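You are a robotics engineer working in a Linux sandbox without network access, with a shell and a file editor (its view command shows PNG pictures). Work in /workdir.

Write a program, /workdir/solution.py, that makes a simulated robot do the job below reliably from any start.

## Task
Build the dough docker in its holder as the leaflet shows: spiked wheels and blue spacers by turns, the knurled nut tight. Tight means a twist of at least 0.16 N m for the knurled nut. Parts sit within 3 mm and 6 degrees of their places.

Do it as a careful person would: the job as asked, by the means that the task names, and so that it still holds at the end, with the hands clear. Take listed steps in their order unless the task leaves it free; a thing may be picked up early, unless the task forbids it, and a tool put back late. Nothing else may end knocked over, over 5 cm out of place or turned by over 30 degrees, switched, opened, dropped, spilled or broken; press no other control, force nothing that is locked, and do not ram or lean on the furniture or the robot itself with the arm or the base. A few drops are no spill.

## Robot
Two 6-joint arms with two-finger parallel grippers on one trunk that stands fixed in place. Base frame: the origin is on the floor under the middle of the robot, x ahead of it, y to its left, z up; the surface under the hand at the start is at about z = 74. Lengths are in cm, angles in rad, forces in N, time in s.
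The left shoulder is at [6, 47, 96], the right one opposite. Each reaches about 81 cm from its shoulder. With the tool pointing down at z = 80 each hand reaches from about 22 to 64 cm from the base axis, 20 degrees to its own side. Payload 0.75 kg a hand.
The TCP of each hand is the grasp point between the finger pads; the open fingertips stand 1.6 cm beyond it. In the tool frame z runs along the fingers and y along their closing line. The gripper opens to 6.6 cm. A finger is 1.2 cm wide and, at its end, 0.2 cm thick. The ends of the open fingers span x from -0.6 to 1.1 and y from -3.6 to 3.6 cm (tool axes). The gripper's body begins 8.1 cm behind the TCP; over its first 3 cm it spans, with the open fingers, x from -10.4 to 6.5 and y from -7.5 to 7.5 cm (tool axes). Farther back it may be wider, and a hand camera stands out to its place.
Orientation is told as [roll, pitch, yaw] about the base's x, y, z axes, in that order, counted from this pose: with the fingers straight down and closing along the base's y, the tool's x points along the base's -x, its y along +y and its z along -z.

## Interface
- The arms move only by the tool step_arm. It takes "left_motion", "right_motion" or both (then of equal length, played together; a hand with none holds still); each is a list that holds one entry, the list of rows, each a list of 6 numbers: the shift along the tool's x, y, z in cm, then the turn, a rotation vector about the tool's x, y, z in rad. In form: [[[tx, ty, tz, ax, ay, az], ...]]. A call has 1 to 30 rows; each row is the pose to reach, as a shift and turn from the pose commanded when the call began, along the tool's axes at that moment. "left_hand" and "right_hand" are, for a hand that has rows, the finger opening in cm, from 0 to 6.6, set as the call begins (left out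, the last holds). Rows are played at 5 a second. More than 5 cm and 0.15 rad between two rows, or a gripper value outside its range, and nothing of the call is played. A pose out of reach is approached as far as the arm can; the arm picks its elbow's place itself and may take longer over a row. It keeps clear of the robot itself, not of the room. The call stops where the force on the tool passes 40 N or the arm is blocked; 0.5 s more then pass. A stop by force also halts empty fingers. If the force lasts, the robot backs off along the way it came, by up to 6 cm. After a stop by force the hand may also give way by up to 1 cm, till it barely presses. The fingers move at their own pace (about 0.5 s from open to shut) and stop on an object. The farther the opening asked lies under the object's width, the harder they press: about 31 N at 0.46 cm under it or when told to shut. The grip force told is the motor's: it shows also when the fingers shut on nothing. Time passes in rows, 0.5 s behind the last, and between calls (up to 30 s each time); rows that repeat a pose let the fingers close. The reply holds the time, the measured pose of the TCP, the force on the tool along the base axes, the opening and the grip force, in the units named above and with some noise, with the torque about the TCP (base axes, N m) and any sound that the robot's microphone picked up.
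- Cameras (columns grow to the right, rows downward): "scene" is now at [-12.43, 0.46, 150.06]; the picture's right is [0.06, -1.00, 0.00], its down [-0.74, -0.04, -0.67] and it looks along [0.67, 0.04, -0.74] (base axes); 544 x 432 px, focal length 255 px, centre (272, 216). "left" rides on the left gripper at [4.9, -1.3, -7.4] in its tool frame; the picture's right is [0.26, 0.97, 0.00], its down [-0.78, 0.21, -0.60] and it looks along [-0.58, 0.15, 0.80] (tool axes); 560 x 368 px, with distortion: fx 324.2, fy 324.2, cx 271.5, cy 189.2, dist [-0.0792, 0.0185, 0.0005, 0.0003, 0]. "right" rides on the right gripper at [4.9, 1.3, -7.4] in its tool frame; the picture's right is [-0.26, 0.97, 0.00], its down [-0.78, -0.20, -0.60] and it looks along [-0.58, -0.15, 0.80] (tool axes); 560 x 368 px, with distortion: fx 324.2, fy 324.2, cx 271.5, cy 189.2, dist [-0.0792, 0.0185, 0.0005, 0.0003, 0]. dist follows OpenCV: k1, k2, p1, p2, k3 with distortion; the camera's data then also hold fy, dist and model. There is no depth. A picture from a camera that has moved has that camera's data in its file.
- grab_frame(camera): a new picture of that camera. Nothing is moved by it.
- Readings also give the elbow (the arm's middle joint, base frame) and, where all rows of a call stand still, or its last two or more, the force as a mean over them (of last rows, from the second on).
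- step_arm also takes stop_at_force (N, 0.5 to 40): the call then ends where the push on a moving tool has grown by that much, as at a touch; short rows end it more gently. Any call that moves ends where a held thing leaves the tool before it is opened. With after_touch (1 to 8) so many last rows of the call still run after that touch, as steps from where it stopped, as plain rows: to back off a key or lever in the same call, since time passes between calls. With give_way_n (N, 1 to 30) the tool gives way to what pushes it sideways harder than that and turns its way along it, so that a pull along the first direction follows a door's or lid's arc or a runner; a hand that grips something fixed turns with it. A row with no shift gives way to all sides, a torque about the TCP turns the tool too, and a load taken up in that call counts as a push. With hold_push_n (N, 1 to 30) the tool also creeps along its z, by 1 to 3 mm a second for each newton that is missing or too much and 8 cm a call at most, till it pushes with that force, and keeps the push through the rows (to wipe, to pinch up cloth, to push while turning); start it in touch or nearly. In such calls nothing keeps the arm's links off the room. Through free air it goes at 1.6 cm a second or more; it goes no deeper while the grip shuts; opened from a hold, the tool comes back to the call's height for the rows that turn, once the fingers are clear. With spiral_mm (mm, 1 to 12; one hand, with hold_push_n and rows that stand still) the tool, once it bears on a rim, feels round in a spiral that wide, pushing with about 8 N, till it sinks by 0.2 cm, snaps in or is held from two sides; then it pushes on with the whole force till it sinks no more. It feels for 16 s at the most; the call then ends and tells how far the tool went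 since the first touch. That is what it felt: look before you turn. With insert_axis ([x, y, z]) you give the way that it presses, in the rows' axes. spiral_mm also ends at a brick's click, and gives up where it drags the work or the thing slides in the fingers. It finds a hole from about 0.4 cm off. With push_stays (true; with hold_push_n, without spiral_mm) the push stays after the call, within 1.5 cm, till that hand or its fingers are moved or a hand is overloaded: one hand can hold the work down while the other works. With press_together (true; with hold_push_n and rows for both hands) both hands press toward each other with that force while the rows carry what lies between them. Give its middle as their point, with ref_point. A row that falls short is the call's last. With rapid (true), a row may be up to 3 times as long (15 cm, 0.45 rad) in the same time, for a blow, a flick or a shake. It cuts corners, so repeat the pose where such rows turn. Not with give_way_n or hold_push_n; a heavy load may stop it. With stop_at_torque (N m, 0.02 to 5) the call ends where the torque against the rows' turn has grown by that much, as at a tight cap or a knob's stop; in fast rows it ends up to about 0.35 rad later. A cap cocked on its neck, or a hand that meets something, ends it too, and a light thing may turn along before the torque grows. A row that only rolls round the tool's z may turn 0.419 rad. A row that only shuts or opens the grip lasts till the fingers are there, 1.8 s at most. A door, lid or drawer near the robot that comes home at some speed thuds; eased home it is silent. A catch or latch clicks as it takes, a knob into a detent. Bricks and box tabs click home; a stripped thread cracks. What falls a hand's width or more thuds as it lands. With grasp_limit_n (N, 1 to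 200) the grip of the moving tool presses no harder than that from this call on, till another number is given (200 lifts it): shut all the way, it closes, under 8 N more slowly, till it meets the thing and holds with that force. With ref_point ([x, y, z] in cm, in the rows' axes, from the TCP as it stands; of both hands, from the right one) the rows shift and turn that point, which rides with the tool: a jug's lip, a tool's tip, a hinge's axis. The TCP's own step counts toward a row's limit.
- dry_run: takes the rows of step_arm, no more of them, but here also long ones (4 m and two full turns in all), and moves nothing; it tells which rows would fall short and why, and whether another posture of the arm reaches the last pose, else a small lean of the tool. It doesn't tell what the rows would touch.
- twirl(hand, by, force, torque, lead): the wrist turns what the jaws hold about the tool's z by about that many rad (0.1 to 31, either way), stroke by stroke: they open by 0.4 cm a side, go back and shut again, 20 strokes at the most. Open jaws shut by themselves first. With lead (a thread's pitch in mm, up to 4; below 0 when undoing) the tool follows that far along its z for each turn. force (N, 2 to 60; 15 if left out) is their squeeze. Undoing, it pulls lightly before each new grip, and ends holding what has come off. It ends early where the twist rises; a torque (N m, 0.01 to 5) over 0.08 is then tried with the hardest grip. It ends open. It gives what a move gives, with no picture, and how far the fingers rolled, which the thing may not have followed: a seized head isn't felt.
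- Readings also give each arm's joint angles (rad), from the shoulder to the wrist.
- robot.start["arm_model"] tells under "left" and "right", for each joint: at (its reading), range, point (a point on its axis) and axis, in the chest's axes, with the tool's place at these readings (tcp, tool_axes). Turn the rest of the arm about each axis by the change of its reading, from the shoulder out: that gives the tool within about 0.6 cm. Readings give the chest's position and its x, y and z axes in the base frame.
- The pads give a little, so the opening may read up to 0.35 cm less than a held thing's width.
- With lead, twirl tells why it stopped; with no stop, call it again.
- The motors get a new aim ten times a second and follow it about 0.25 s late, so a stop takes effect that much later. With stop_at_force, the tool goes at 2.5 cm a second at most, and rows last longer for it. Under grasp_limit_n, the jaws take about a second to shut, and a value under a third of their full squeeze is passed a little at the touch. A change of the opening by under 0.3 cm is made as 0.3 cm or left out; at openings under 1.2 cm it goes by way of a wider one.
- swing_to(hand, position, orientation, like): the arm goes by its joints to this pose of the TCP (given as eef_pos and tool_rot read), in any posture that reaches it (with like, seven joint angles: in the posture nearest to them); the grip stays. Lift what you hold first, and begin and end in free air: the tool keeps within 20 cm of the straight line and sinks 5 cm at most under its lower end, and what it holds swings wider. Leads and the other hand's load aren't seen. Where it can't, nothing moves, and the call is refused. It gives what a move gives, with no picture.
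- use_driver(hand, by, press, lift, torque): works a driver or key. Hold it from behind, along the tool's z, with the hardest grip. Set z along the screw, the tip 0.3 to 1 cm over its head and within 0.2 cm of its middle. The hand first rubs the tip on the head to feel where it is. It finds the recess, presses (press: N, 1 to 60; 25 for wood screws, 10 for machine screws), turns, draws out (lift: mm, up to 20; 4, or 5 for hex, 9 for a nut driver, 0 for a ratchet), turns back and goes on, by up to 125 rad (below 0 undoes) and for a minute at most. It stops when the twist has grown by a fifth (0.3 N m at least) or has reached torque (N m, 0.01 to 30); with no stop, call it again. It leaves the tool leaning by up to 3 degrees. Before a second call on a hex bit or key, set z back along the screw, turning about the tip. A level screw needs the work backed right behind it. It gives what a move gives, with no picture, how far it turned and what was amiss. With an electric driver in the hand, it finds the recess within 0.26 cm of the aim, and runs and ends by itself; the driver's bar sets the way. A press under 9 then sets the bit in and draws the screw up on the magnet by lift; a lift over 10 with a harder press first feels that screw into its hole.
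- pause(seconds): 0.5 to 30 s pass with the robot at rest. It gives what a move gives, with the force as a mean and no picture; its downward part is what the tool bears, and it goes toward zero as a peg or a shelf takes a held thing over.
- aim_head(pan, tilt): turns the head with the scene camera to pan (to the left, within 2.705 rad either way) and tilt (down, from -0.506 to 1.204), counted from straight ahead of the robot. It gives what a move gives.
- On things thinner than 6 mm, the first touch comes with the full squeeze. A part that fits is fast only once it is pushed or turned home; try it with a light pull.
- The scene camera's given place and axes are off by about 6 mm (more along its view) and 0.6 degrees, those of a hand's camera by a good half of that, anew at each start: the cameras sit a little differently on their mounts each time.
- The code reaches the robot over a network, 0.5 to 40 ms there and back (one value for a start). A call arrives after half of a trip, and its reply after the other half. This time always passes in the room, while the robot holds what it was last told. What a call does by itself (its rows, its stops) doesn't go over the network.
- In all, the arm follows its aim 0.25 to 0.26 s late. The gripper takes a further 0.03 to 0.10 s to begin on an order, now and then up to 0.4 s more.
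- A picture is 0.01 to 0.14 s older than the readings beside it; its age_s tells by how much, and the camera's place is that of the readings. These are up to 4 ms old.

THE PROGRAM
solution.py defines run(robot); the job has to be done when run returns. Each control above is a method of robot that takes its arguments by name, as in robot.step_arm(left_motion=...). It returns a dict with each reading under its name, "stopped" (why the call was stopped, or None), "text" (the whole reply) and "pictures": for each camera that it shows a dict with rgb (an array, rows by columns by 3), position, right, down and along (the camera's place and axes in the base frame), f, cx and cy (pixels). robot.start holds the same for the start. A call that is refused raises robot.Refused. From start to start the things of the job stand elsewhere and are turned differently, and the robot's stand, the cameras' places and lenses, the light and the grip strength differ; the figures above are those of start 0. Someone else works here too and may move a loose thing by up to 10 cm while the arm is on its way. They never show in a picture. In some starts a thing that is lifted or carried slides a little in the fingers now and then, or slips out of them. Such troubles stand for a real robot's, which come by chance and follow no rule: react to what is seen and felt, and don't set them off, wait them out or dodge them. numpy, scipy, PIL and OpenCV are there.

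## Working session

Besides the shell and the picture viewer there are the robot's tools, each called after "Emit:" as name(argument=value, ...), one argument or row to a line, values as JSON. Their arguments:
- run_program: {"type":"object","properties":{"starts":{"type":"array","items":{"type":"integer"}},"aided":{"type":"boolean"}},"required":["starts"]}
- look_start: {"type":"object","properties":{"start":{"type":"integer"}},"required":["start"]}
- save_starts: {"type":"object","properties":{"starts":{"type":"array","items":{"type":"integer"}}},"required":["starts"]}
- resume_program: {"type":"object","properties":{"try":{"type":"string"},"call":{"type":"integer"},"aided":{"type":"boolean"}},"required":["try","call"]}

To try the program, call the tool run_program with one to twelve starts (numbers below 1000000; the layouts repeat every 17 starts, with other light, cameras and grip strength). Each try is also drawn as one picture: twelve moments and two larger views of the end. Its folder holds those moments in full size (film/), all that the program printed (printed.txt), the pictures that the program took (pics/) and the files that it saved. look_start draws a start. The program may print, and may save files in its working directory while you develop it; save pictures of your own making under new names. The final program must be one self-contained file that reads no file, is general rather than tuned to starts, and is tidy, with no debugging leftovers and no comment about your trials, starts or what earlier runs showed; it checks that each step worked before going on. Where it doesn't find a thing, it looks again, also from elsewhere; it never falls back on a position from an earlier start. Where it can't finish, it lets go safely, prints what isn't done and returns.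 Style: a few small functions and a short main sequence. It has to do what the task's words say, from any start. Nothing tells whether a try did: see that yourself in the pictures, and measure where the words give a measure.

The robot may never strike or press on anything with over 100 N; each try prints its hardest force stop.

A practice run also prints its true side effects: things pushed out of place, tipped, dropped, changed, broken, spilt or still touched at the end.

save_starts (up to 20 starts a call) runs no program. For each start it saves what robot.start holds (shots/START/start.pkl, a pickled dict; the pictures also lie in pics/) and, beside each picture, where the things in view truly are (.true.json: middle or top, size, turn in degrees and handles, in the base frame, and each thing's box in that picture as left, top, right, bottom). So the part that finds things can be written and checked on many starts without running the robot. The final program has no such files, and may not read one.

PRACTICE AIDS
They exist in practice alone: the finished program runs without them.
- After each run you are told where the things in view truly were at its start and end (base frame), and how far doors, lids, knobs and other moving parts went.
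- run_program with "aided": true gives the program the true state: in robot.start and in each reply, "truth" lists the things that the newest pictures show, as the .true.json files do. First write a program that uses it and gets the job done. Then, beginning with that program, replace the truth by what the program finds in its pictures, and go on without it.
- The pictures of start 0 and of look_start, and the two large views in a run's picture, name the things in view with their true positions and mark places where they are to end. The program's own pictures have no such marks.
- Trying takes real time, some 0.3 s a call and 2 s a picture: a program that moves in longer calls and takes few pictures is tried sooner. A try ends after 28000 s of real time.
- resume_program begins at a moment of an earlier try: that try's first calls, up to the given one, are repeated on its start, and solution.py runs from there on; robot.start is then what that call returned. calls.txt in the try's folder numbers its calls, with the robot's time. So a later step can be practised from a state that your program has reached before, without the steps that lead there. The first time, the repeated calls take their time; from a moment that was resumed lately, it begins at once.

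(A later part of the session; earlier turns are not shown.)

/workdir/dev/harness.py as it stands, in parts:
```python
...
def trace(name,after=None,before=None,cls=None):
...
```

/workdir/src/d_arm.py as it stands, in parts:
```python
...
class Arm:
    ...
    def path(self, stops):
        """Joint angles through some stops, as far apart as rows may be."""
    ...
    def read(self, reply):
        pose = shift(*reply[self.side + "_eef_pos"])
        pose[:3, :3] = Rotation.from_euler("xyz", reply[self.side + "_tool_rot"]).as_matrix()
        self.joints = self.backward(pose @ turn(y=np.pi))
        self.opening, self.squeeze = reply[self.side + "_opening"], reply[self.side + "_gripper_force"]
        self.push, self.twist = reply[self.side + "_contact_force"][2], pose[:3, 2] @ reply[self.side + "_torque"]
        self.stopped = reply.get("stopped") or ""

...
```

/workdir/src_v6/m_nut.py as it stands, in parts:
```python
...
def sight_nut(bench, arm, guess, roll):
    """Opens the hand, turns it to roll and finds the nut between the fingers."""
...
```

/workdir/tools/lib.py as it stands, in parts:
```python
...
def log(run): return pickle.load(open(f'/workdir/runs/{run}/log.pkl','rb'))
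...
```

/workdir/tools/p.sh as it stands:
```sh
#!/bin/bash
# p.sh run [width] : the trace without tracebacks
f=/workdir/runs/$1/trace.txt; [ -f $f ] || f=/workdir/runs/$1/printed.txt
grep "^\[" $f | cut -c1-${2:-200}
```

View /workdir/runs/043_start44/film.png

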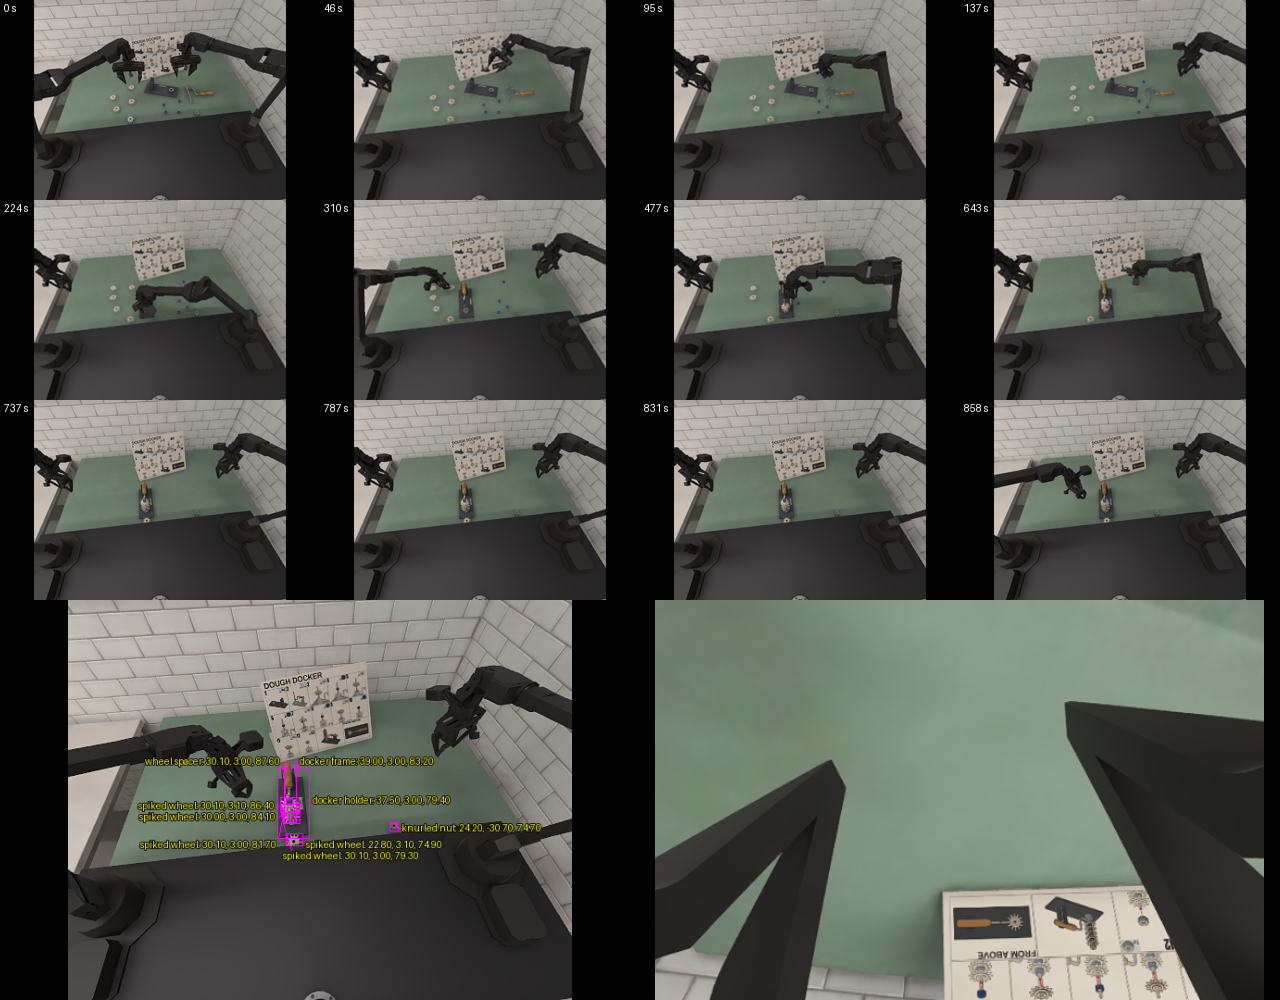

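```bash
cd /workdir; for s in 36 39; do echo "--- $s"; tools/p.sh 043_start$s 200 | grep -E "way_upright|mark|tops_stack|sight_nut|twist_home|stroke|SETBACK|shut_on 2.7|calibrate" | sed -n '/set the frame/,$p' | cut -c1-190; done
```

```text
--- 36
[73 129s] == mark set the frame in the holder
[86 146s] SETBACK something slipped out of the left hand @ attempt>thread_part>guide_down>slip_on>aim_at_tip>sight_tip>travel>follow>play
[90 155s]   calibrate left [38.65  1.16] -89.6 true ([38.0, 1.0, 79.4], -90.0, 0)
[124 201s]   way_upright 0.05 0.05
[130 209s]   tops_stack True ([38.0, 8.4, 79.3], -151.0, 0) ([38.0, -0.5, 83.2], -90.0, 0)
[130 209s] == mark put on wheel 1
[150 236s]   way_upright 0.08 0.05
[156 244s]   tops_stack True ([38.0, 8.4, 80.5], -161.0, 0) ([38.0, -0.5, 83.2], -90.0, 0)
[156 244s] == mark put on spacer 1
[173 271s] SETBACK something slipped out of the left hand @ attempt>thread_part>guide_down>slip_on>slide>follow>play
[177 280s]   calibrate left [38.66  1.19] -89.7 true ([38.0, 1.0, 79.4], -90.0, 0)
[196 306s]   way_upright 0.07 0.02
[202 314s]   tops_stack True ([38.0, 8.5, 81.7], 15.0, 0) ([38.0, -0.5, 83.2], -90.0, 0)
[202 314s] == mark put on wheel 2
[224 345s]   way_upright 0.03 0.01
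[230 353s]   tops_stack True ([38.0, 8.5, 82.9], 172.0, 0) ([38.0, -0.5, 83.2], -90.0, 0)
[230 353s] == mark put on spacer 2
[252 378s]   way_upright 0.06 0.02
[258 386s]   tops_stack True ([38.0, 8.4, 84.1], 59.0, 0) ([38.0, -0.5, 83.2], -90.0, 0)
[258 386s] == mark put on wheel 3
[278 416s]   way_upright 0.09 0.04
[284 424s]   tops_stack True ([38.0, 8.4, 85.3], 38.0, 0) ([38.0, -0.5, 83.2], -90.0, 0)
[284 424s] == mark put on spacer 3
[296 438s] SETBACK something slipped out of the left hand @ attempt>thread_part>fetch>pick>slide>follow>play
[300 448s]   calibrate left [38.63  1.15] -89.7 true ([38.0, 1.0, 79.4], -90.0, 0)
[324 488s]   way_upright 0.14 0.07
[330 496s]   tops_stack True ([38.6, 8.4, 86.5], 29.0, 177) ([38.1, -0.5, 83.2], -91.0, 3)
[330 496s] == mark put on wheel 4
[352 522s]   way_upright 0.89 0.82
[358 530s]   tops_stack True ([38.1, 8.4, 87.6], 41.0, 1) ([38.0, -0.5, 83.2], -91.0, 1)
[358 530s] == mark put on spacer 4
[412 591s]   way_upright 0.13 0.06
[418 597s]   tops_stack True ([38.0, 8.4, 88.8], 165.0, 180) ([37.9, -0.5, 83.2], -90.0, 0)
[418 597s] == mark put on wheel 5
[428 615s] SETBACK the fingers did not get hold @ attempt>fit_nut>seat>seat_nut>fetch>pick>take>shut_on
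[432 624s]   calibrate left [38.54  1.21] -88.8 true ([38.0, 1.0, 79.4], -90.0, 0)
[443 642s]   shut_on 2.7 2.54 32.2
[448 648s] SETBACK the nut is not to be seen in the hand @ attempt>fit_nut>seat>seat_nut>slip_on>aim_at_tip
[452 658s]   calibrate right [38.56  1.2 ] -89.6 true ([38.0, 1.0, 79.4], -90.0, 0)
[468 684s]   shut_on 2.7 2.58 32.3
[481 701s] == mark seat_nut
[485 707s]   sight_nut {2: 0.82} [38.73  8.61 90.31] ([38.0, 8.5, 91.3], -22.0, 0) ([38.0, -0.5, 83.2], -90.0, 0)
[489 710s]   sight_nut {2: 0.82} [38.72  8.58 90.31] ([38.0, 8.5, 91.3], -22.0, 0) ([38.0, -0.5, 83.2], -90.0, 0)
[489 710s]   way_upright 0.21 0.14
[492 714s]   sight_nut {2: 0.85} [38.65  8.75 90.3 ] ([38.0, 8.5, 91.3], -22.0, 0) ([38.0, -0.5, 83.2], -90.0, 0)
[492 714s]   way_upright 0.15 0.07
[496 720s]   shut_on 2.7 2.53 23.0
[497 728s]   stroke True 0.1 2.84 [39.31  8.65 92.18] [0.6, 1.5, 2.1] 2.53
[500 733s]   sight_nut {2: 0.84} [39.27  8.69 90.25] ([38.6, 8.4, 91.2], 12.0, 2) ([38.1, -0.5, 83.2], -91.0, 2)
[500 733s]   way_upright 0.77 0.68
[504 739s]   shut_on 2.7 2.54 22.7
[505 745s]   stroke True 0.11 2.86 [39.37  8.63 92.68] [1.8, -3.2, 0.5] 2.53
[508 750s]   sight_nut {2: 0.83} [39.22  8.77 90.1 ] ([38.6, 8.5, 91.0], 43.0, 2) ([38.1, -0.5, 83.2], -91.0, 2)
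[508 750s]   way_upright 0.71 0.58
[513 757s]   shut_on 2.7 2.56 22.9
[514 765s]   stroke True 0.05 2.86 [39.26  8.72 91.8 ] [0.8, 0.6, 0.2] 2.54
[517 770s]   sight_nut {2: 0.82} [39.36  8.69 90.05] ([38.7, 8.5, 90.9], 73.0, 2) ([38.1, -0.5, 83.2], -92.0, 2)
[517 770s]   way_upright 0.86 0.72
[520 774s]   shut_on 2.7 2.54 22.4
[521 781s]   stroke True 0.06 2.86 [39.44  8.53 92.36] [1.2, -1.8, -0.2] 2.53
[524 786s]   sight_nut {2: 0.84} [39.21  8.73 89.92] ([38.5, 8.5, 90.8], 102.0, 2) ([38.1, -0.5, 83.2], -91.0, 2)
[524 786s]   way_upright 0.71 0.56
[528 792s]   shut_on 2.7 2.54 23.2
[529 800s]   stroke True 0.04 2.86 [39.44  8.54 92.2 ] [-0.3, 1.0, 1.3] 2.53
[532 805s]   sight_nut {2: 0.82} [39.38  8.66 89.83] ([38.7, 8.4, 90.7], 132.0, 3) ([38.1, -0.5, 83.2], -92.0, 3)
[532 805s]   way_upright 0.88 0.66
[534 809s]   shut_on 2.7 2.54 22.9
[535 818s]   stroke True 0.09 2.86 [39.48  8.62 91.91] [0.6, 0.0, 1.5] 2.53
[538 823s]   sight_nut {2: 0.82} [39.38  8.72 89.65] ([38.7, 8.4, 90.6], 162.0, 3) ([38.1, -0.5, 83.2], -92.0, 3)
[538 823s]   way_upright 0.88 0.17
[539 825s]   shut_on 2.7 2.58 22.4
[540 830s]   stroke False -0.27 0.14 [39.27  8.64 91.83] [-2.2, 1.3, -0.5] 2.54
[543 832s]   sight_nut {2: 0.79} [39.27  8.59 89.61] ([38.6, 8.4, 90.5], -14.0, 2) ([38.1, -0.5, 83.2], -91.0, 2)
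[543 832s]   way_upright 0.77 0.05
[548 839s]   shut_on 2.7 2.53 32.0
[551 842s]   twist_home True 0.07670374486854195 [0.01, 0.04, 0.03, -0.04, 0.19, 0.29, 0.33]
[554 844s]   sight_nut {2: 0.82} [39.24  8.59 89.58] ([38.6, 8.4, 90.5], -16.0, 2) ([38.1, -0.5, 83.2], -91.0, 2)
[554 844s]   way_upright 0.74 0.0
[556 847s] == mark put on the nut and tighten it
--- 39
[105 214s] == mark set the frame in the holder
[141 252s]   way_upright -0.23 0.23
[147 260s]   tops_stack True ([45.7, 11.7, 79.3], 118.0, 0) ([45.3, 2.7, 83.2], -92.0, 0)
[147 260s] == mark put on wheel 1
[170 287s]   way_upright -0.16 0.08
[176 294s]   tops_stack True ([45.8, 11.7, 80.5], -66.0, 1) ([45.4, 2.7, 83.2], -93.0, 1)
[176 294s] == mark put on spacer 1
[198 320s]   way_upright 0.09 0.09
[204 328s]   tops_stack True ([45.9, 11.7, 81.7], -165.0, 2) ([45.4, 2.7, 83.2], -94.0, 2)
[204 328s] == mark put on wheel 2
[227 359s]   way_upright 0.4 0.4
[233 366s]   tops_stack True ([46.0, 11.6, 82.9], -157.0, 3) ([45.4, 2.7, 83.2], -94.0, 3)
[233 366s] == mark put on spacer 2
[244 380s] SETBACK something slipped out of the left hand @ attempt>thread_part>fetch>pick>slide>follow>play
[248 388s]   calibrate left [44.82  4.52] -91.9 true ([45.3, 4.2, 79.4], -93.0, 0)
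[268 413s]   way_upright 0.57 0.57
[274 421s]   tops_stack True ([45.7, 11.7, 84.1], 106.0, 0) ([45.2, 2.8, 83.2], -93.0, 0)
[274 421s] == mark put on wheel 3
[296 446s]   way_upright -0.22 0.22
[302 454s]   tops_stack True ([45.7, 11.7, 85.3], -49.0, 0) ([45.2, 2.8, 83.2], -93.0, 0)
[302 454s] == mark put on spacer 3
[324 483s]   way_upright -0.1 0.1
[330 491s]   tops_stack True ([45.7, 11.7, 86.5], 45.0, 0) ([45.2, 2.8, 83.2], -93.0, 0)
[330 491s] == mark put on wheel 4
[350 514s]   way_upright -0.18 0.13
[356 521s]   tops_stack True ([45.7, 11.6, 87.6], 33.0, 0) ([45.2, 2.7, 83.2], -93.0, 0)
[356 521s] == mark put on spacer 4
[376 545s]   way_upright -0.23 0.13
[382 552s]   tops_stack True ([45.7, 11.6, 88.8], -91.0, 0) ([45.2, 2.7, 83.2], -93.0, 0)
[382 552s] == mark put on wheel 5
[392 564s]   shut_on 2.7 2.6 20.6
[406 579s] == mark seat_nut
[410 585s]   sight_nut {2: 0.81} [44.93 11.88 90.39] ([45.7, 11.8, 91.3], 166.0, 0) ([45.3, 2.8, 83.2], -93.0, 0)
[414 589s]   sight_nut {2: 0.84} [44.93 11.96 90.53] ([45.7, 11.8, 91.3], 166.0, 0) ([45.3, 2.8, 83.2], -93.0, 0)
[414 589s]   way_upright -0.13 0.01
[417 593s]   sight_nut {2: 0.93} [44.87 12.01 90.43] ([45.7, 11.8, 91.3], 166.0, 0) ([45.3, 2.8, 83.2], -93.0, 0)
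[417 593s]   way_upright -0.19 0.06
[421 598s]   shut_on 2.7 2.54 20.4
[422 606s]   stroke True 0.08 2.84 [45.71 11.96 92.3 ] [3.2, -1.5, 9.9] 2.54
[425 611s]   sight_nut {2: 0.87} [45.87 11.93 90.31] ([46.7, 11.6, 91.2], -159.0, 4) ([45.5, 2.8, 83.2], -95.0, 4)
[425 611s]   way_upright 0.81 0.93
[430 617s]   shut_on 2.7 2.56 20.7
[431 626s]   stroke True 0.08 2.85 [45.91 11.86 92.26] [1.7, 0.3, 3.7] 2.54
[434 632s]   sight_nut {2: 0.87} [46.   11.87 90.24] ([46.8, 11.6, 91.0], -128.0, 4) ([45.5, 2.8, 83.2], -95.0, 4)
[434 632s]   way_upright 0.94 1.07
[438 636s]   shut_on 2.7 2.58 20.4
[439 643s]   stroke True 0.1 2.85 [45.75 11.96 92.37] [-0.1, -1.0, 0.2] 2.54
[442 648s]   sight_nut {2: 0.84} [45.92 11.91 90.18] ([46.7, 11.7, 90.9], -98.0, 4) ([45.4, 2.8, 83.2], -95.0, 4)
[442 648s]   way_upright 0.86 0.96
[445 651s]   shut_on 2.7 2.58 20.2
[446 660s]   stroke True 0.09 2.85 [45.84 11.79 92.35] [2.6, -2.8, 0.6] 2.54
[449 665s]   sight_nut {2: 0.9} [46.03 11.87 90.05] ([46.9, 11.6, 90.8], -69.0, 5) ([45.5, 2.7, 83.2], -95.0, 5)
[449 665s]   way_upright 0.97 0.88
[451 667s]   shut_on 2.7 2.56 20.4
[452 676s]   stroke True 0.12 2.85 [46.16 11.82 91.97] [-0.9, 1.9, 0.2] 2.54
[455 681s]   sight_nut {2: 0.8} [46.13 11.85 89.96] ([46.9, 11.6, 90.7], -39.0, 5) ([45.5, 2.8, 83.2], -95.0, 5)
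[455 681s]   way_upright 1.07 0.67
[457 685s]   shut_on 2.7 2.58 19.8
[458 694s]   stroke True 0.09 2.85 [46.05 11.66 92.27] [-0.8, 0.4, -1.5] 2.54
[461 699s]   sight_nut {2: 0.88} [46.11 11.86 89.81] ([46.9, 11.6, 90.6], -10.0, 5) ([45.5, 2.8, 83.2], -95.0, 5)
[461 699s]   way_upright 1.06 0.48
[465 703s]   shut_on 2.7 2.58 20.4
[466 708s]   stroke False -0.26 0.45 [45.93 11.66 92.04] [0.1, 0.5, 0.1] 2.58
[469 710s]   sight_nut {2: 0.79} [45.82 11.76 89.7 ] ([46.6, 11.6, 90.5], 156.0, 4) ([45.4, 2.7, 83.2], -94.0, 4)
[469 710s]   way_upright 0.76 0.0
[474 716s]   shut_on 2.7 2.58 20.8
[498 738s]   twist_home False 0.09093539972527383 [0.01, 0.1, 0.11, 0.15, 0.13, 0.21, 0.24, 0.31, 0.25, 0.26, 0.25, 0.18, 0.26, 0.25, 0.22, 0.02, 0.09, 0.09, 0.1, 0.12, 0.12, 0.06, 0.17, 0.2
[501 743s]   sight_nut {2: 0.89} [44.98 11.9  89.78] ([45.8, 11.7, 90.5], 157.0, 1) ([45.3, 2.7, 83.2], -93.0, 1)
[501 743s]   way_upright -0.08 0.84
[503 746s]   shut_on 2.7 2.6 20.5
[504 747s]   stroke False -0.28 -2.59 [44.91 12.05 91.97] [-2.2, 2.0, -0.5] 2.56
[507 751s]   sight_nut {2: 0.83} [44.85 11.81 89.67] ([45.6, 11.7, 90.5], 151.0, 0) ([45.3, 2.8, 83.2], -92.0, 0)
[507 751s]   way_upright -0.21 0.97
[512 756s]   shut_on 2.7 2.62 20.6
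[515 758s]   sight_nut {2: 0.79} [45.72 11.8  89.7 ] ([46.5, 11.7, 90.5], 149.0, 3) ([45.4, 2.8, 83.2], -94.0, 3)
[515 758s]   way_upright 0.67 0.09
[517 761s]   shut_on 2.7 2.62 21.3
[541 783s]   twist_home False 0.09093539972527383 [0.04, 0.18, 0.13, 0.14, 0.14, 0.11, 0.02, 0.11, 0.13, 0.15, 0.21, 0.19, 0.18, 0.26, 0.21, 0.24, 0.2, 0.23, 0.2, 0.08, 0.04, 0.06, 0.07, 0.0
[544 788s]   sight_nut {2: 0.9} [44.82 11.93 89.71] ([45.7, 11.7, 90.5], 151.0, 0) ([45.2, 2.7, 83.2], -93.0, 0)
[544 788s]   way_upright -0.24 1.0
[547 791s]   shut_on 2.7 2.6 20.2
[548 792s]   stroke False -0.25 -2.78 [44.69 11.98 91.69] [-0.9, 1.2, -0.2] 2.6
[551 796s]   sight_nut {2: 0.77} [44.85 11.84 89.75] ([45.7, 11.7, 90.5], 156.0, 0) ([45.3, 2.7, 83.2], -92.0, 0)
[551 796s]   way_upright -0.21 0.97
[556 802s]   shut_on 2.7 2.62 20.6
[559 805s]   sight_nut {2: 0.82} [45.79 11.75 89.69] ([46.6, 11.6, 90.5], 153.0, 4) ([45.4, 2.7, 83.2], -95.0, 4)
[559 805s]   way_upright 0.73 0.03
[560 807s]   shut_on 2.7 2.6 20.6
[584 828s]   twist_home False 0.09093539972527383 [0.12, 0.1, 0.13, 0.14, 0.1, 0.15, 0.22, 0.25, 0.26, 0.29, 0.21, 0.27, 0.28, 0.28, 0.2, 0.25, 0.22, 0.06, 0.09, 0.09, 0.07, 0.16, 0.19, 0.1]
[587 833s]   sight_nut {2: 0.94} [45.36 11.92 89.69] ([46.2, 11.6, 90.5], 154.0, 2) ([45.3, 2.7, 83.2], -94.0, 2)
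[587 833s]   way_upright 0.3 0.44
[589 836s]   shut_on 2.7 2.6 21.2
[590 837s]   stroke False -0.14 -2.54 [45.16 11.84 91.77] [0.3, 0.1, 0.4] 2.54
[593 841s]   sight_nut {2: 0.83} [44.85 11.95 89.71] ([45.7, 11.8, 90.5], 153.0, 0) ([45.3, 2.8, 83.2], -92.0, 0)
[593 841s]   way_upright -0.21 0.87
[596 844s]   shut_on 2.7 2.62 20.7
[599 847s]   sight_nut {2: 0.79} [45.75 11.83 89.71] ([46.6, 11.7, 90.5], 150.0, 3) ([45.4, 2.8, 83.2], -94.0, 3)
[599 847s]   way_upright 0.69 0.02
[601 850s]   shut_on 2.7 2.62 20.8
[612 860s]   twist_home True 0.09093539972527383 [0.02, 0.11, 0.12, 0.1, 0.11, 0.09, 0.15, 0.16, 0.2, 0.21, 0.31, 0.32]
[615 862s]   sight_nut {2: 0.8} [45.64 11.79 89.74] ([46.4, 11.6, 90.5], 150.0, 3) ([45.4, 2.7, 83.2], -94.0, 3)
[615 862s]   way_upright 0.59 0.0
[617 866s] == mark put on the nut and tighten it
```

```bash
cd /workdir; for r in runs/04[0-3]_*; do n=$(basename $r); [ -f $r/trace.txt ] || continue; g=$(grep "shut_on 2.7" $r/trace.txt | tail -1 | awk '{print $NF}'); grep -q twist_home $r/trace.txt || continue; echo "$n grip $g strokes: $(grep ' stroke ' $r/trace.txt | awk '{printf "%s ", $5}')"; grep twist_home $r/trace.txt | sed 's/.*twist_home//' | awk '{ $2=substr($2,1,5); print "     " $0}'; grep sight_nut $r/trace.txt | tail -1 | sed 's/.*) (/     final frame (/' ; done 2>&1 | cut -c1-220
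```

```text
040_start13 grip 32.9 strokes: 0.04 0.02 0.03 0.08 0.06 0.07 -0.22 
     True 0.051 [-0.05, 0.06, 0.01, 0.23, 0.24, 0.26]
     final frame ([35.7, 6.9, 83.2], 80.0, 0)
040_start14 grip 30.4 strokes: 0.08 0.07 0.05 0.08 0.1 0.08 -0.26 
     True 0.075 [-0.04, -0.04, 0.0, -0.03, 0.07, 0.28, 0.29, 0.28]
     final frame ([36.7, 15.0, 83.2], 105.0, 0)
040_start15 grip 31.6 strokes: 0.08 0.07 0.07 0.05 0.09 0.04 -0.15 
     True 0.069 [0.05, 0.28, 0.27, 0.29]
     final frame ([37.9, -3.3, 83.2], -105.0, 0)
040_start18 grip 27.5 strokes: 0.09 0.07 0.13 0.05 0.07 0.07 -0.17 
     True 0.070 [-0.01, 0.03, 0.06, 0.02, 0.09, 0.15, 0.2, 0.17, 0.16, 0.05, 0.09, 0.09, 0.03, 0.05, 0.15, 0.09, 0.19, 0.17, 0.22, 0.14, 0.27, 0.25, 0.24]
     final frame ([35.5, 11.4, 83.2], 102.0, 0)
040_start19 grip 32.6 strokes: 0.07 0.06 0.05 0.08 0.06 0.06 -0.22 
     True 0.060 [-0.05, -0.01, 0.2, 0.22, 0.25, 0.11, 0.17, 0.17, 0.12, 0.04, 0.06, 0.14, 0.22, 0.21, 0.23, 0.24, 0.27]
     final frame ([38.0, -0.4, 83.2], -90.0, 0)
040_start28 grip 31.9 strokes: 0.08 0.03 0.11 0.05 0.03 0.05 -0.19 
     True 0.047 [-0.03, -0.01, -0.02, 0.0, 0.02, 0.02, 0.02, 0.13, 0.13, 0.23, 0.25, 0.12, 0.29, 0.26, 0.26]
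     final frame ([41.4, 18.2, 83.2], 112.0, 0)
040_start33 grip 32.4 strokes: 0.01 0.05 0.05 0.06 0.04 0.05 -0.03 
     True 0.050 [-0.03, 0.0, -0.04, -0.01, 0.04, 0.21, 0.22, 0.24, 0.31]
     final frame ([44.7, -3.0, 83.2], -62.0, 0)
040_start4 grip 26.8 strokes: 0.07 0.07 0.08 0.08 0.08 0.02 -0.1 
     True 0.077 [0.05, 0.08, -0.01, -0.03, 0.01, 0.06, 0.14, 0.05, 0.12, 0.0, 0.03, 0.11, 0.12, 0.18, 0.26, 0.3, 0.29]
     final frame ([49.0, 2.5, 83.2], -67.0, 0)
040_start8 grip 32.2 strokes: 0.06 0.07 0.02 0.04 0.04 0.04 -0.14 
     True 0.041 [0.01, 0.07, 0.02, 0.0, 0.22, 0.21, 0.25]
     final frame ([40.3, -3.9, 83.2], -78.0, 0)
040_start9 grip 28.1 strokes: 0.06 0.05 0.03 0.05 0.06 0.05 -0.18 
     True 0.051 [-0.04, 0.04, 0.04, -0.03, 0.09, 0.27, 0.29, 0.33]
     final frame ([47.7, 6.2, 83.2], -5.0, 0)
042_start36 grip 31.6 strokes: 0.08 0.06 0.05 0.03 0.06 0.13 -0.33 
     True 0.061 [0.07, -0.01, 0.02, 0.03, 0.04, 0.27, 0.31, 0.26]
     final frame ([38.0, -0.4, 83.2], -90.0, 0)
042_start37 grip 26.0 strokes: 0.07 0.06 0.05 0.06 0.05 0.02 -0.28 
     True 0.055 [-0.02, -0.01, 0.04, -0.04, 0.11, 0.06, 0.08, 0.06, 0.11, 0.18, 0.22, 0.16, 0.25, 0.24, 0.29]
     final frame ([48.6, 4.5, 83.2], -76.0, 0)
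042_start41 grip 32.2 strokes: 0.1 0.05 0.05 0.07 0.07 0.08 -0.14 
     True 0.068 [-0.01, -0.01, 0.02, -0.02, 0.09, 0.14, 0.21, 0.15, 0.24, 0.23, 0.26, 0.27]
     final frame ([44.1, -2.3, 83.2], -94.0, 0)
042_start45 grip 31.6 strokes: 0.06 0.08 0.09 0.03 0.05 0.05 -0.24 
     True 0.056 [0.0, 0.04, 0.03, -0.04, 0.18, 0.22, 0.23, 0.26, 0.29]
     final frame ([41.7, 17.8, 83.2], 106.0, 0)
042_start46 grip 32.3 strokes: 0.08 0.06 0.08 0.1 0.09 0.07 -0.13 
     True 0.079 [-0.02, 0.02, -0.04, -0.04, -0.01, 0.07, 0.04, 0.19, 0.04, 0.12, 0.11, 0.12, 0.15, 0.18, 0.21, 0.27, 0.29, 0.32]
     final frame ([44.2, -2.5, 83.2], -61.0, 0)
042_start49 grip 31.8 strokes: 0.06 0.05 0.06 0.07 0.05 0.07 -0.16 
     True 0.057 [-0.04, 0.02, 0.04, 0.04, 0.02, -0.02, 0.04, 0.18, 0.33, 0.36]
     final frame ([36.8, -4.3, 83.2], -104.0, 0)
043_start34 grip 21.4 strokes: 0.1 0.08 0.05 0.05 0.07 0.03 -0.21 
     True 0.058 [0.25, 0.26, 0.3]
     final frame ([50.6, 9.2, 83.2], -75.0, 0)
043_start35 grip 20.5 strokes: 0.09 0.08 0.09 0.05 0.09 0.06 -0.34 
     True 0.083 [0.02, -0.02, 0.03, 0.03, 0.04, 0.2, 0.19, 0.17, 0.17, 0.0, 0.08, 0.09, 0.12, 0.12, 0.15, 0.17, 0.22, 0.25, 0.25, 0.28, 0.28]
     final frame ([35.6, 11.7, 83.2], 101.0, 0)
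043_start36 grip 32.0 strokes: 0.1 0.11 0.05 0.06 0.04 0.09 -0.27 
     True 0.076 [0.01, 0.04, 0.03, -0.04, 0.19, 0.29, 0.33]
     final frame ([38.1, -0.5, 83.2], -91.0, 2)
043_start38 grip 32.5 strokes: 0.03 0.05 0.08 0.03 0.06 0.05 -0.16 
     True 0.049 [0.0, 0.0, 0.04, -0.01, 0.18, 0.3, 0.31]
     final frame ([48.4, 2.0, 83.2], -65.0, 0)
043_start39 grip 20.8 strokes: 0.08 0.08 0.1 0.09 0.12 0.09 -0.26 -0.28 -0.25 -0.14 
     False 0.090 [0.01, 0.1, 0.11, 0.15, 0.13, 0.21, 0.24, 0.31, 0.25, 0.26, 0.25, 0.18, 0.26, 0.25, 0.22, 0.02, 0.09, 0.09, 0.1, 0.12, 0.12, 0.06, 0.17, 0.22, 0.21]
     False 0.090 [0.04, 0.18, 0.13, 0.14, 0.14, 0.11, 0.02, 0.11, 0.13, 0.15, 0.21, 0.19, 0.18, 0.26, 0.21, 0.24, 0.2, 0.23, 0.2, 0.08, 0.04, 0.06, 0.07, 0.09, 0.19]
     False 0.090 [0.12, 0.1, 0.13, 0.14, 0.1, 0.15, 0.22, 0.25, 0.26, 0.29, 0.21, 0.27, 0.28, 0.28, 0.2, 0.25, 0.22, 0.06, 0.09, 0.09, 0.07, 0.16, 0.19, 0.1]
     True 0.090 [0.02, 0.11, 0.12, 0.1, 0.11, 0.09, 0.15, 0.16, 0.2, 0.21, 0.31, 0.32]
     final frame ([45.4, 2.7, 83.2], -94.0, 3)
043_start42 grip 30.4 strokes: 0.04 0.08 0.04 0.04 0.06 0.05 -0.21 
     True 0.046 [-0.01, 0.03, 0.02, 0.23, 0.18, 0.17, 0.07, 0.1, 0.13, 0.03, 0.13, 0.19, 0.19, 0.27, 0.3]
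     final frame ([40.2, -3.8, 83.2], -78.0, 0)
043_start43 grip 24.7 strokes: 0.03 0.08 0.07 0.07 0.06 0.06 -0.24 
     True 0.063 [-0.04, 0.0, 0.03, -0.02, 0.18, 0.26, 0.32]
     final frame ([50.3, 6.4, 83.2], -16.0, 0)
043_start46 grip 32.6 strokes: 0.06 0.07 0.03 0.09 0.08 0.06 -0.22 
     True 0.065 [-0.02, 0.03, 0.06, 0.25, 0.31, 0.33]
     final frame ([44.1, -2.2, 83.2], -60.0, 0)
043_start5 grip 20.3 strokes: 0.05 0.07 0.05 0.04 0.07 0.06 -0.24 
     True 0.055 [0.03, 0.03, 0.01, -0.05, 0.08, 0.18, 0.16, 0.14, 0.22, 0.25, 0.25]
     final frame ([43.4, -3.3, 83.2], -81.0, 0)
043_start50 grip 30.8 strokes: 0.08 0.06 0.09 0.1 0.1 0.06 -0.11 
     True 0.087 [-0.05, -0.06, 0.0, 0.09, 0.05, 0.07, 0.06, 0.16, 0.17, 0.16, 0.2, 0.19, 0.2, 0.18, 0.18, 0.18, 0.19, 0.23, 0.27, 0.25, 0.28, 0.3]
     final frame ([44.5, -2.0, 83.2], -63.0, 0)
```

```bash
cd /workdir; cat > tools/t51.py <<'EOF'
# lean: measured aside against the true one
exec(open('/workdir/tools/lib.py').read())
import re
for run in sorted(os.listdir('/workdir/runs')):
    if not re.match('04[023]_',run) or not os.path.exists(f'/workdir/runs/{run}/log.pkl'): continue
    T=open(f'/workdir/runs/{run}/trace.txt').read().split('\n')
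    if not any('twist_home' in l for l in T): continue
    L=log(run); truth={}; H={}; last=None
    for e in L:
        if e[0]=='call':
            for t in e[4].get('truth',[]):
                if 'holder' in t['name']: last=t
            H[e[1]]=last
    pre=[];rows=[]; nut=None
    for l in T:
        m=re.match(r'\[(\d+) .*sight_nut.*\] \(\[([-\d.]+), ([-\d.]+)',l)
        if m: nut=(int(m[1]),float(m[2]),float(m[3]))
        m=re.match(r'\[(\d+) .*way_upright ([-\d.]+)',l)
        if m:
            if nut and nut[0]==int(m[1]):
                h=H[nut[0]]; a=np.radians(h['yaw']); true=(np.array(nut[1:])-h['centre'][:2])@(-np.sin(a),np.cos(a)); rows.append((float(m[2]),true))
            else: pre.append(float(m[2]))
    rows=np.array(rows); print(run,'pre',np.array(pre),'med',round(np.median([0,0]+pre),2),'\n      true',rows[:,1],'\n      bias',rows[:,0]-rows[:,1],'ERR',round(np.median(rows[:,0]-rows[:,1])-np.median([0,0]+pre),2))
EOF
python3 tools/t51.py
```

```text
040_start13 pre [0.05 0.04 0.05 0.11 0.03 0.06 0.11 0.06 0.05] med 0.05 
      true [-0.   -0.   -0.    0.09 -0.   -0.    0.11  0.11  0.01  0.11] 
      bias [-0.14 -0.09 -0.06 -0.13 -0.08 -0.08 -0.11 -0.15 -0.14 -0.22] ERR -0.17
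040_start14 pre [-0.11 -0.24 -0.27 -0.22 -0.33 -0.24 -0.23 -0.4  -0.12] med -0.23 
      true [ 0.03  0.03 -0.03  0.06  0.06  0.06  0.03 -0.03 -0.06  0.06] 
      bias [-0.16 -0.09 -0.16 -0.18 -0.14 -0.16 -0.2  -0.12 -0.15 -0.21] ERR 0.07
040_start15 pre [-0.27 -0.28 -0.22 -0.24 -0.25 -0.09 -0.31 -0.22 -0.27 -0.25] med -0.24 
      true [-0.02 -0.02  0.1   0.   -0.02 -0.02  0.27  0.39  0.73 -0.02 -0.02] 
      bias [-0.25 -0.39 -0.38 -0.32 -0.35 -0.31 -0.32 -0.36 -0.21 -0.24 -0.19] ERR -0.08
040_start18 pre [-0.11 -0.06 -0.05 -0.07 -0.02  0.02  0.06  0.18  0.11] med 0.0 
      true [-0.05 -0.05 -0.05 -0.05 -0.07 -0.15 -0.05 -0.05 -0.07 -0.05] 
      bias [0.16 0.17 0.11 0.19 0.13 0.21 0.07 0.16 0.13 0.14] ERR 0.15
040_start19 pre [0.11 0.23 0.14 0.12 0.09 0.11 0.16 0.15 0.13] med 0.12 
      true [ 0.   0.   0.   0.   0.   0.   0.   0.  -0.2  0.1] 
      bias [0.18 0.13 0.12 0.12 0.09 0.07 0.07 0.1  0.14 0.11] ERR -0.01
040_start28 pre [0.23 0.18 0.2  0.18 0.21 0.2  0.12 0.1  0.12] med 0.18 
      true [-0.1  -0.1  -0.07  0.03 -0.01 -0.01 -0.01 -0.1  -0.01 -0.01] 
      bias [0.21 0.21 0.19 0.15 0.19 0.2  0.23 0.24 0.22 0.22] ERR 0.03
040_start33 pre [ 0.05 -0.08  0.01  0.03  0.01 -0.08  0.   -0.01  0.  ] med 0.0 
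      true [-0.13 -0.13  0.01  0.01 -0.08  0.01  0.01  0.14 -0.08  0.01] 
      bias [0.13 0.15 0.03 0.05 0.11 0.02 0.1  0.05 0.09 0.05] ERR 0.07
040_start4 pre [ 0.03  0.06  0.17 -0.02  0.18  1.26  0.61  0.56  0.32] med 0.17 
      true [ 0.03  0.03  0.03  0.07  0.29  0.38  0.38  0.29 -0.03 -0.03  0.07] 
      bias [-0.07 -0.04 -0.08 -0.07 -0.07 -0.06 -0.05 -0.04 -0.   -0.01  0.  ] ERR -0.22
040_start8 pre [-0.06 -0.   -0.15 -0.18 -0.12 -0.15 -0.15  0.37  0.54] med -0.06 
      true [-0.03 -0.03 -0.05 -0.05 -0.05 -0.05 -0.05 -0.03 -0.03 -0.03] 
      bias [-0.11 -0.12 -0.1  -0.16 -0.15 -0.17 -0.16 -0.16 -0.15 -0.09] ERR -0.09
040_start9 pre [-0.04  0.05  0.09  0.18  0.18 -0.04  0.13  0.1   0.13] med 0.09 
      true [-0.16 -0.16 -0.05 -0.06 -0.05 -0.05 -0.06 -0.05 -0.16 -0.06] 
      bias [0.24 0.27 0.24 0.25 0.25 0.27 0.31 0.26 0.24 0.2 ] ERR 0.16
042_start36 pre [ 0.12  0.07  0.06  0.04  0.04 -0.01  0.11  0.06] med 0.05 
      true [0.2 0.2 0.  0.  0.  0.1 0.  0.  0.  0. ] 
      bias [ 0.02 -0.05  0.02 -0.03 -0.07 -0.07 -0.   -0.02 -0.    0.06] ERR -0.06
042_start37 pre [-0.06 -0.13 -0.01 -0.03 -0.17 -0.13  0.02 -0.02 -0.15] med -0.03 
      true [-0.   -0.    0.12  0.02  0.02  0.02  0.02  0.02  0.02  0.09] 
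      bias [-0.15 -0.14 -0.25 -0.16 -0.2  -0.22 -0.18 -0.23 -0.22 -0.19] ERR -0.17
042_start41 pre [-0.08 -0.09  0.03  0.06 -0.    0.02  0.05  0.08 -0.18] med 0.0 
      true [-0.02 -0.02  0.28 -0.02 -0.02 -0.02 -0.02 -0.02 -0.12 -0.02] 
      bias [ 0.01  0.02 -0.09 -0.03 -0.01 -0.09 -0.04 -0.1   0.06  0.  ] ERR -0.02
042_start45 pre [ 0.23  0.12  0.13  0.1  -0.01 -0.07  0.08  0.07  0.04  0.03] med 0.06 
      true [-0.01 -0.01 -0.03 -0.01 -0.01 -0.03 -0.01 -0.01 -0.01 -0.01] 
      bias [-0.03  0.04  0.03 -0.    0.05  0.06 -0.02 -0.01 -0.02  0.01] ERR -0.05
042_start46 pre [-0.09 -0.09 -0.   -0.09 -0.08 -0.04 -0.03 -1.52 -0.28] med -0.08 
      true [ 0.05  0.05 -0.   -0.04  0.13 -0.   -0.    0.18 -0.    0.05] 
      bias [-0.02 -0.04  0.03  0.01 -0.04 -0.08 -0.07 -0.02 -0.04 -0.02] ERR 0.05
042_start49 pre [-0.04 -0.04 -0.04 -0.07 -0.11  0.07 -0.09 -0.04 -0.09 -0.1 ] med -0.04 
      true [ 0.09  0.09  0.09  0.09  0.11  0.09  0.09  0.09 -0.01  0.09] 
      bias [-0.18 -0.27 -0.22 -0.25 -0.24 -0.21 -0.26 -0.2  -0.05 -0.13] ERR -0.17
043_start34 pre [-0.04 -0.05 -0.07 -0.04 -0.04 -0.07 -0.04  0.08 -0.07] med -0.04 
      true [-0.07 -0.07  0.05 -0.04 -0.04 -0.04  0.05 -0.04 -0.04  0.05] 
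      bias [ 0.03 -0.02 -0.09 -0.04 -0.02  0.01 -0.02 -0.01  0.   -0.03] ERR 0.02
043_start35 pre [-0.01 -0.01 -0.02  0.02  0.02  0.05  0.03  0.04  0.02] med 0.02 
      true [-0.06 -0.06 -0.06  0.04  0.14  0.14  0.43  0.33 -0.08  0.04] 
      bias [0.04 0.06 0.08 0.08 0.11 0.08 0.08 0.11 0.1  0.  ] ERR 0.06
043_start36 pre [0.05 0.08 0.07 0.03 0.06 0.09 0.14 0.89 0.13] med 0.07 
      true [0.  0.  0.6 0.6 0.7 0.5 0.7 0.7 0.6 0.6] 
      bias [0.21 0.15 0.17 0.11 0.16 0.21 0.18 0.18 0.17 0.14] ERR 0.1
043_start38 pre [-0.13 -0.14 -0.13 -0.13 -0.12 -0.16 -0.17 -0.29 -0.15] med -0.13 
      true [-0.07 -0.07  0.6   1.05  0.73  0.29  0.38  0.29  0.02 -0.07] 
      bias [-0.08 -0.08 -0.03 -0.13 -0.01 -0.07 -0.03 -0.06 -0.14 -0.07] ERR 0.06
043_start39 pre [-0.23 -0.16  0.09  0.4   0.57 -0.22 -0.1  -0.18 -0.23] med -0.1 
      true [ 0.    0.    1.01  1.11  1.01  1.21  1.21  1.21  0.91  0.11 -0.09  0.81  0.01  0.01  0.91  0.41 -0.1   0.81  0.61] 
      bias [-0.13 -0.19 -0.2  -0.17 -0.15 -0.24 -0.14 -0.15 -0.15 -0.19 -0.12 -0.14 -0.25 -0.22 -0.18 -0.11 -0.11 -0.12 -0.02] ERR -0.05
043_start42 pre [-0.03 -0.09 -0.08 -0.09 -0.09 -0.08 -0.07 -0.13 -0.08] med -0.08 
      true [ 0.07  0.07  0.05  0.07  0.07  0.39  0.36  0.46 -0.03  0.05] 
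      bias [-0.06 -0.14 -0.11 -0.2  -0.16 -0.17 -0.11 -0.1  -0.1  -0.1 ] ERR -0.03
043_start43 pre [-0.11 -0.08 -0.07 -0.08 -0.12  0.01 -0.08 -0.19 -0.04] med -0.08 
      true [0.07 0.07 0.07 0.07 0.07 0.07 0.36 0.36 0.04 0.04] 
      bias [-0.18 -0.14 -0.09 -0.06 -0.08 -0.08 -0.1  -0.06 -0.2  -0.15] ERR -0.01
043_start46 pre [-0.16 -0.18 -0.17 -0.19 -0.18 -0.18 -0.22 -0.25 -0.17] med -0.18 
      true [ 0.05  0.05  0.05  0.05  0.13  0.05  0.05  0.05 -0.04  0.1 ] 
      bias [ 0.04  0.02 -0.04 -0.03 -0.02 -0.01 -0.02 -0.02  0.02 -0.03] ERR 0.16
043_start5 pre [-0.19 -0.21 -0.51 -0.54 -0.56 -0.3  -0.52 -0.49 -0.5 ] med -0.49 
      true [ 0.06  0.06  0.37  0.27 -0.04 -0.03  0.07 -0.03 -0.03  0.27 -0.03] 
      bias [-0.56 -0.57 -0.61 -0.64 -0.54 -0.54 -0.62 -0.53 -0.49 -0.52 -0.48] ERR -0.05
043_start50 pre [-0.01 -0.15 -0.08 -0.17 -0.18 -0.21 -0.22 -0.19 -0.1 ] med -0.15 
      true [-0.03 -0.03 -0.03 -0.08 -0.08  0.01 -0.08 -0.08 -0.08 -0.08] 
      bias [-0.07 -0.12 -0.11 -0.06 -0.1  -0.15 -0.06 -0.08 -0.1  -0.05] ERR 0.06
```

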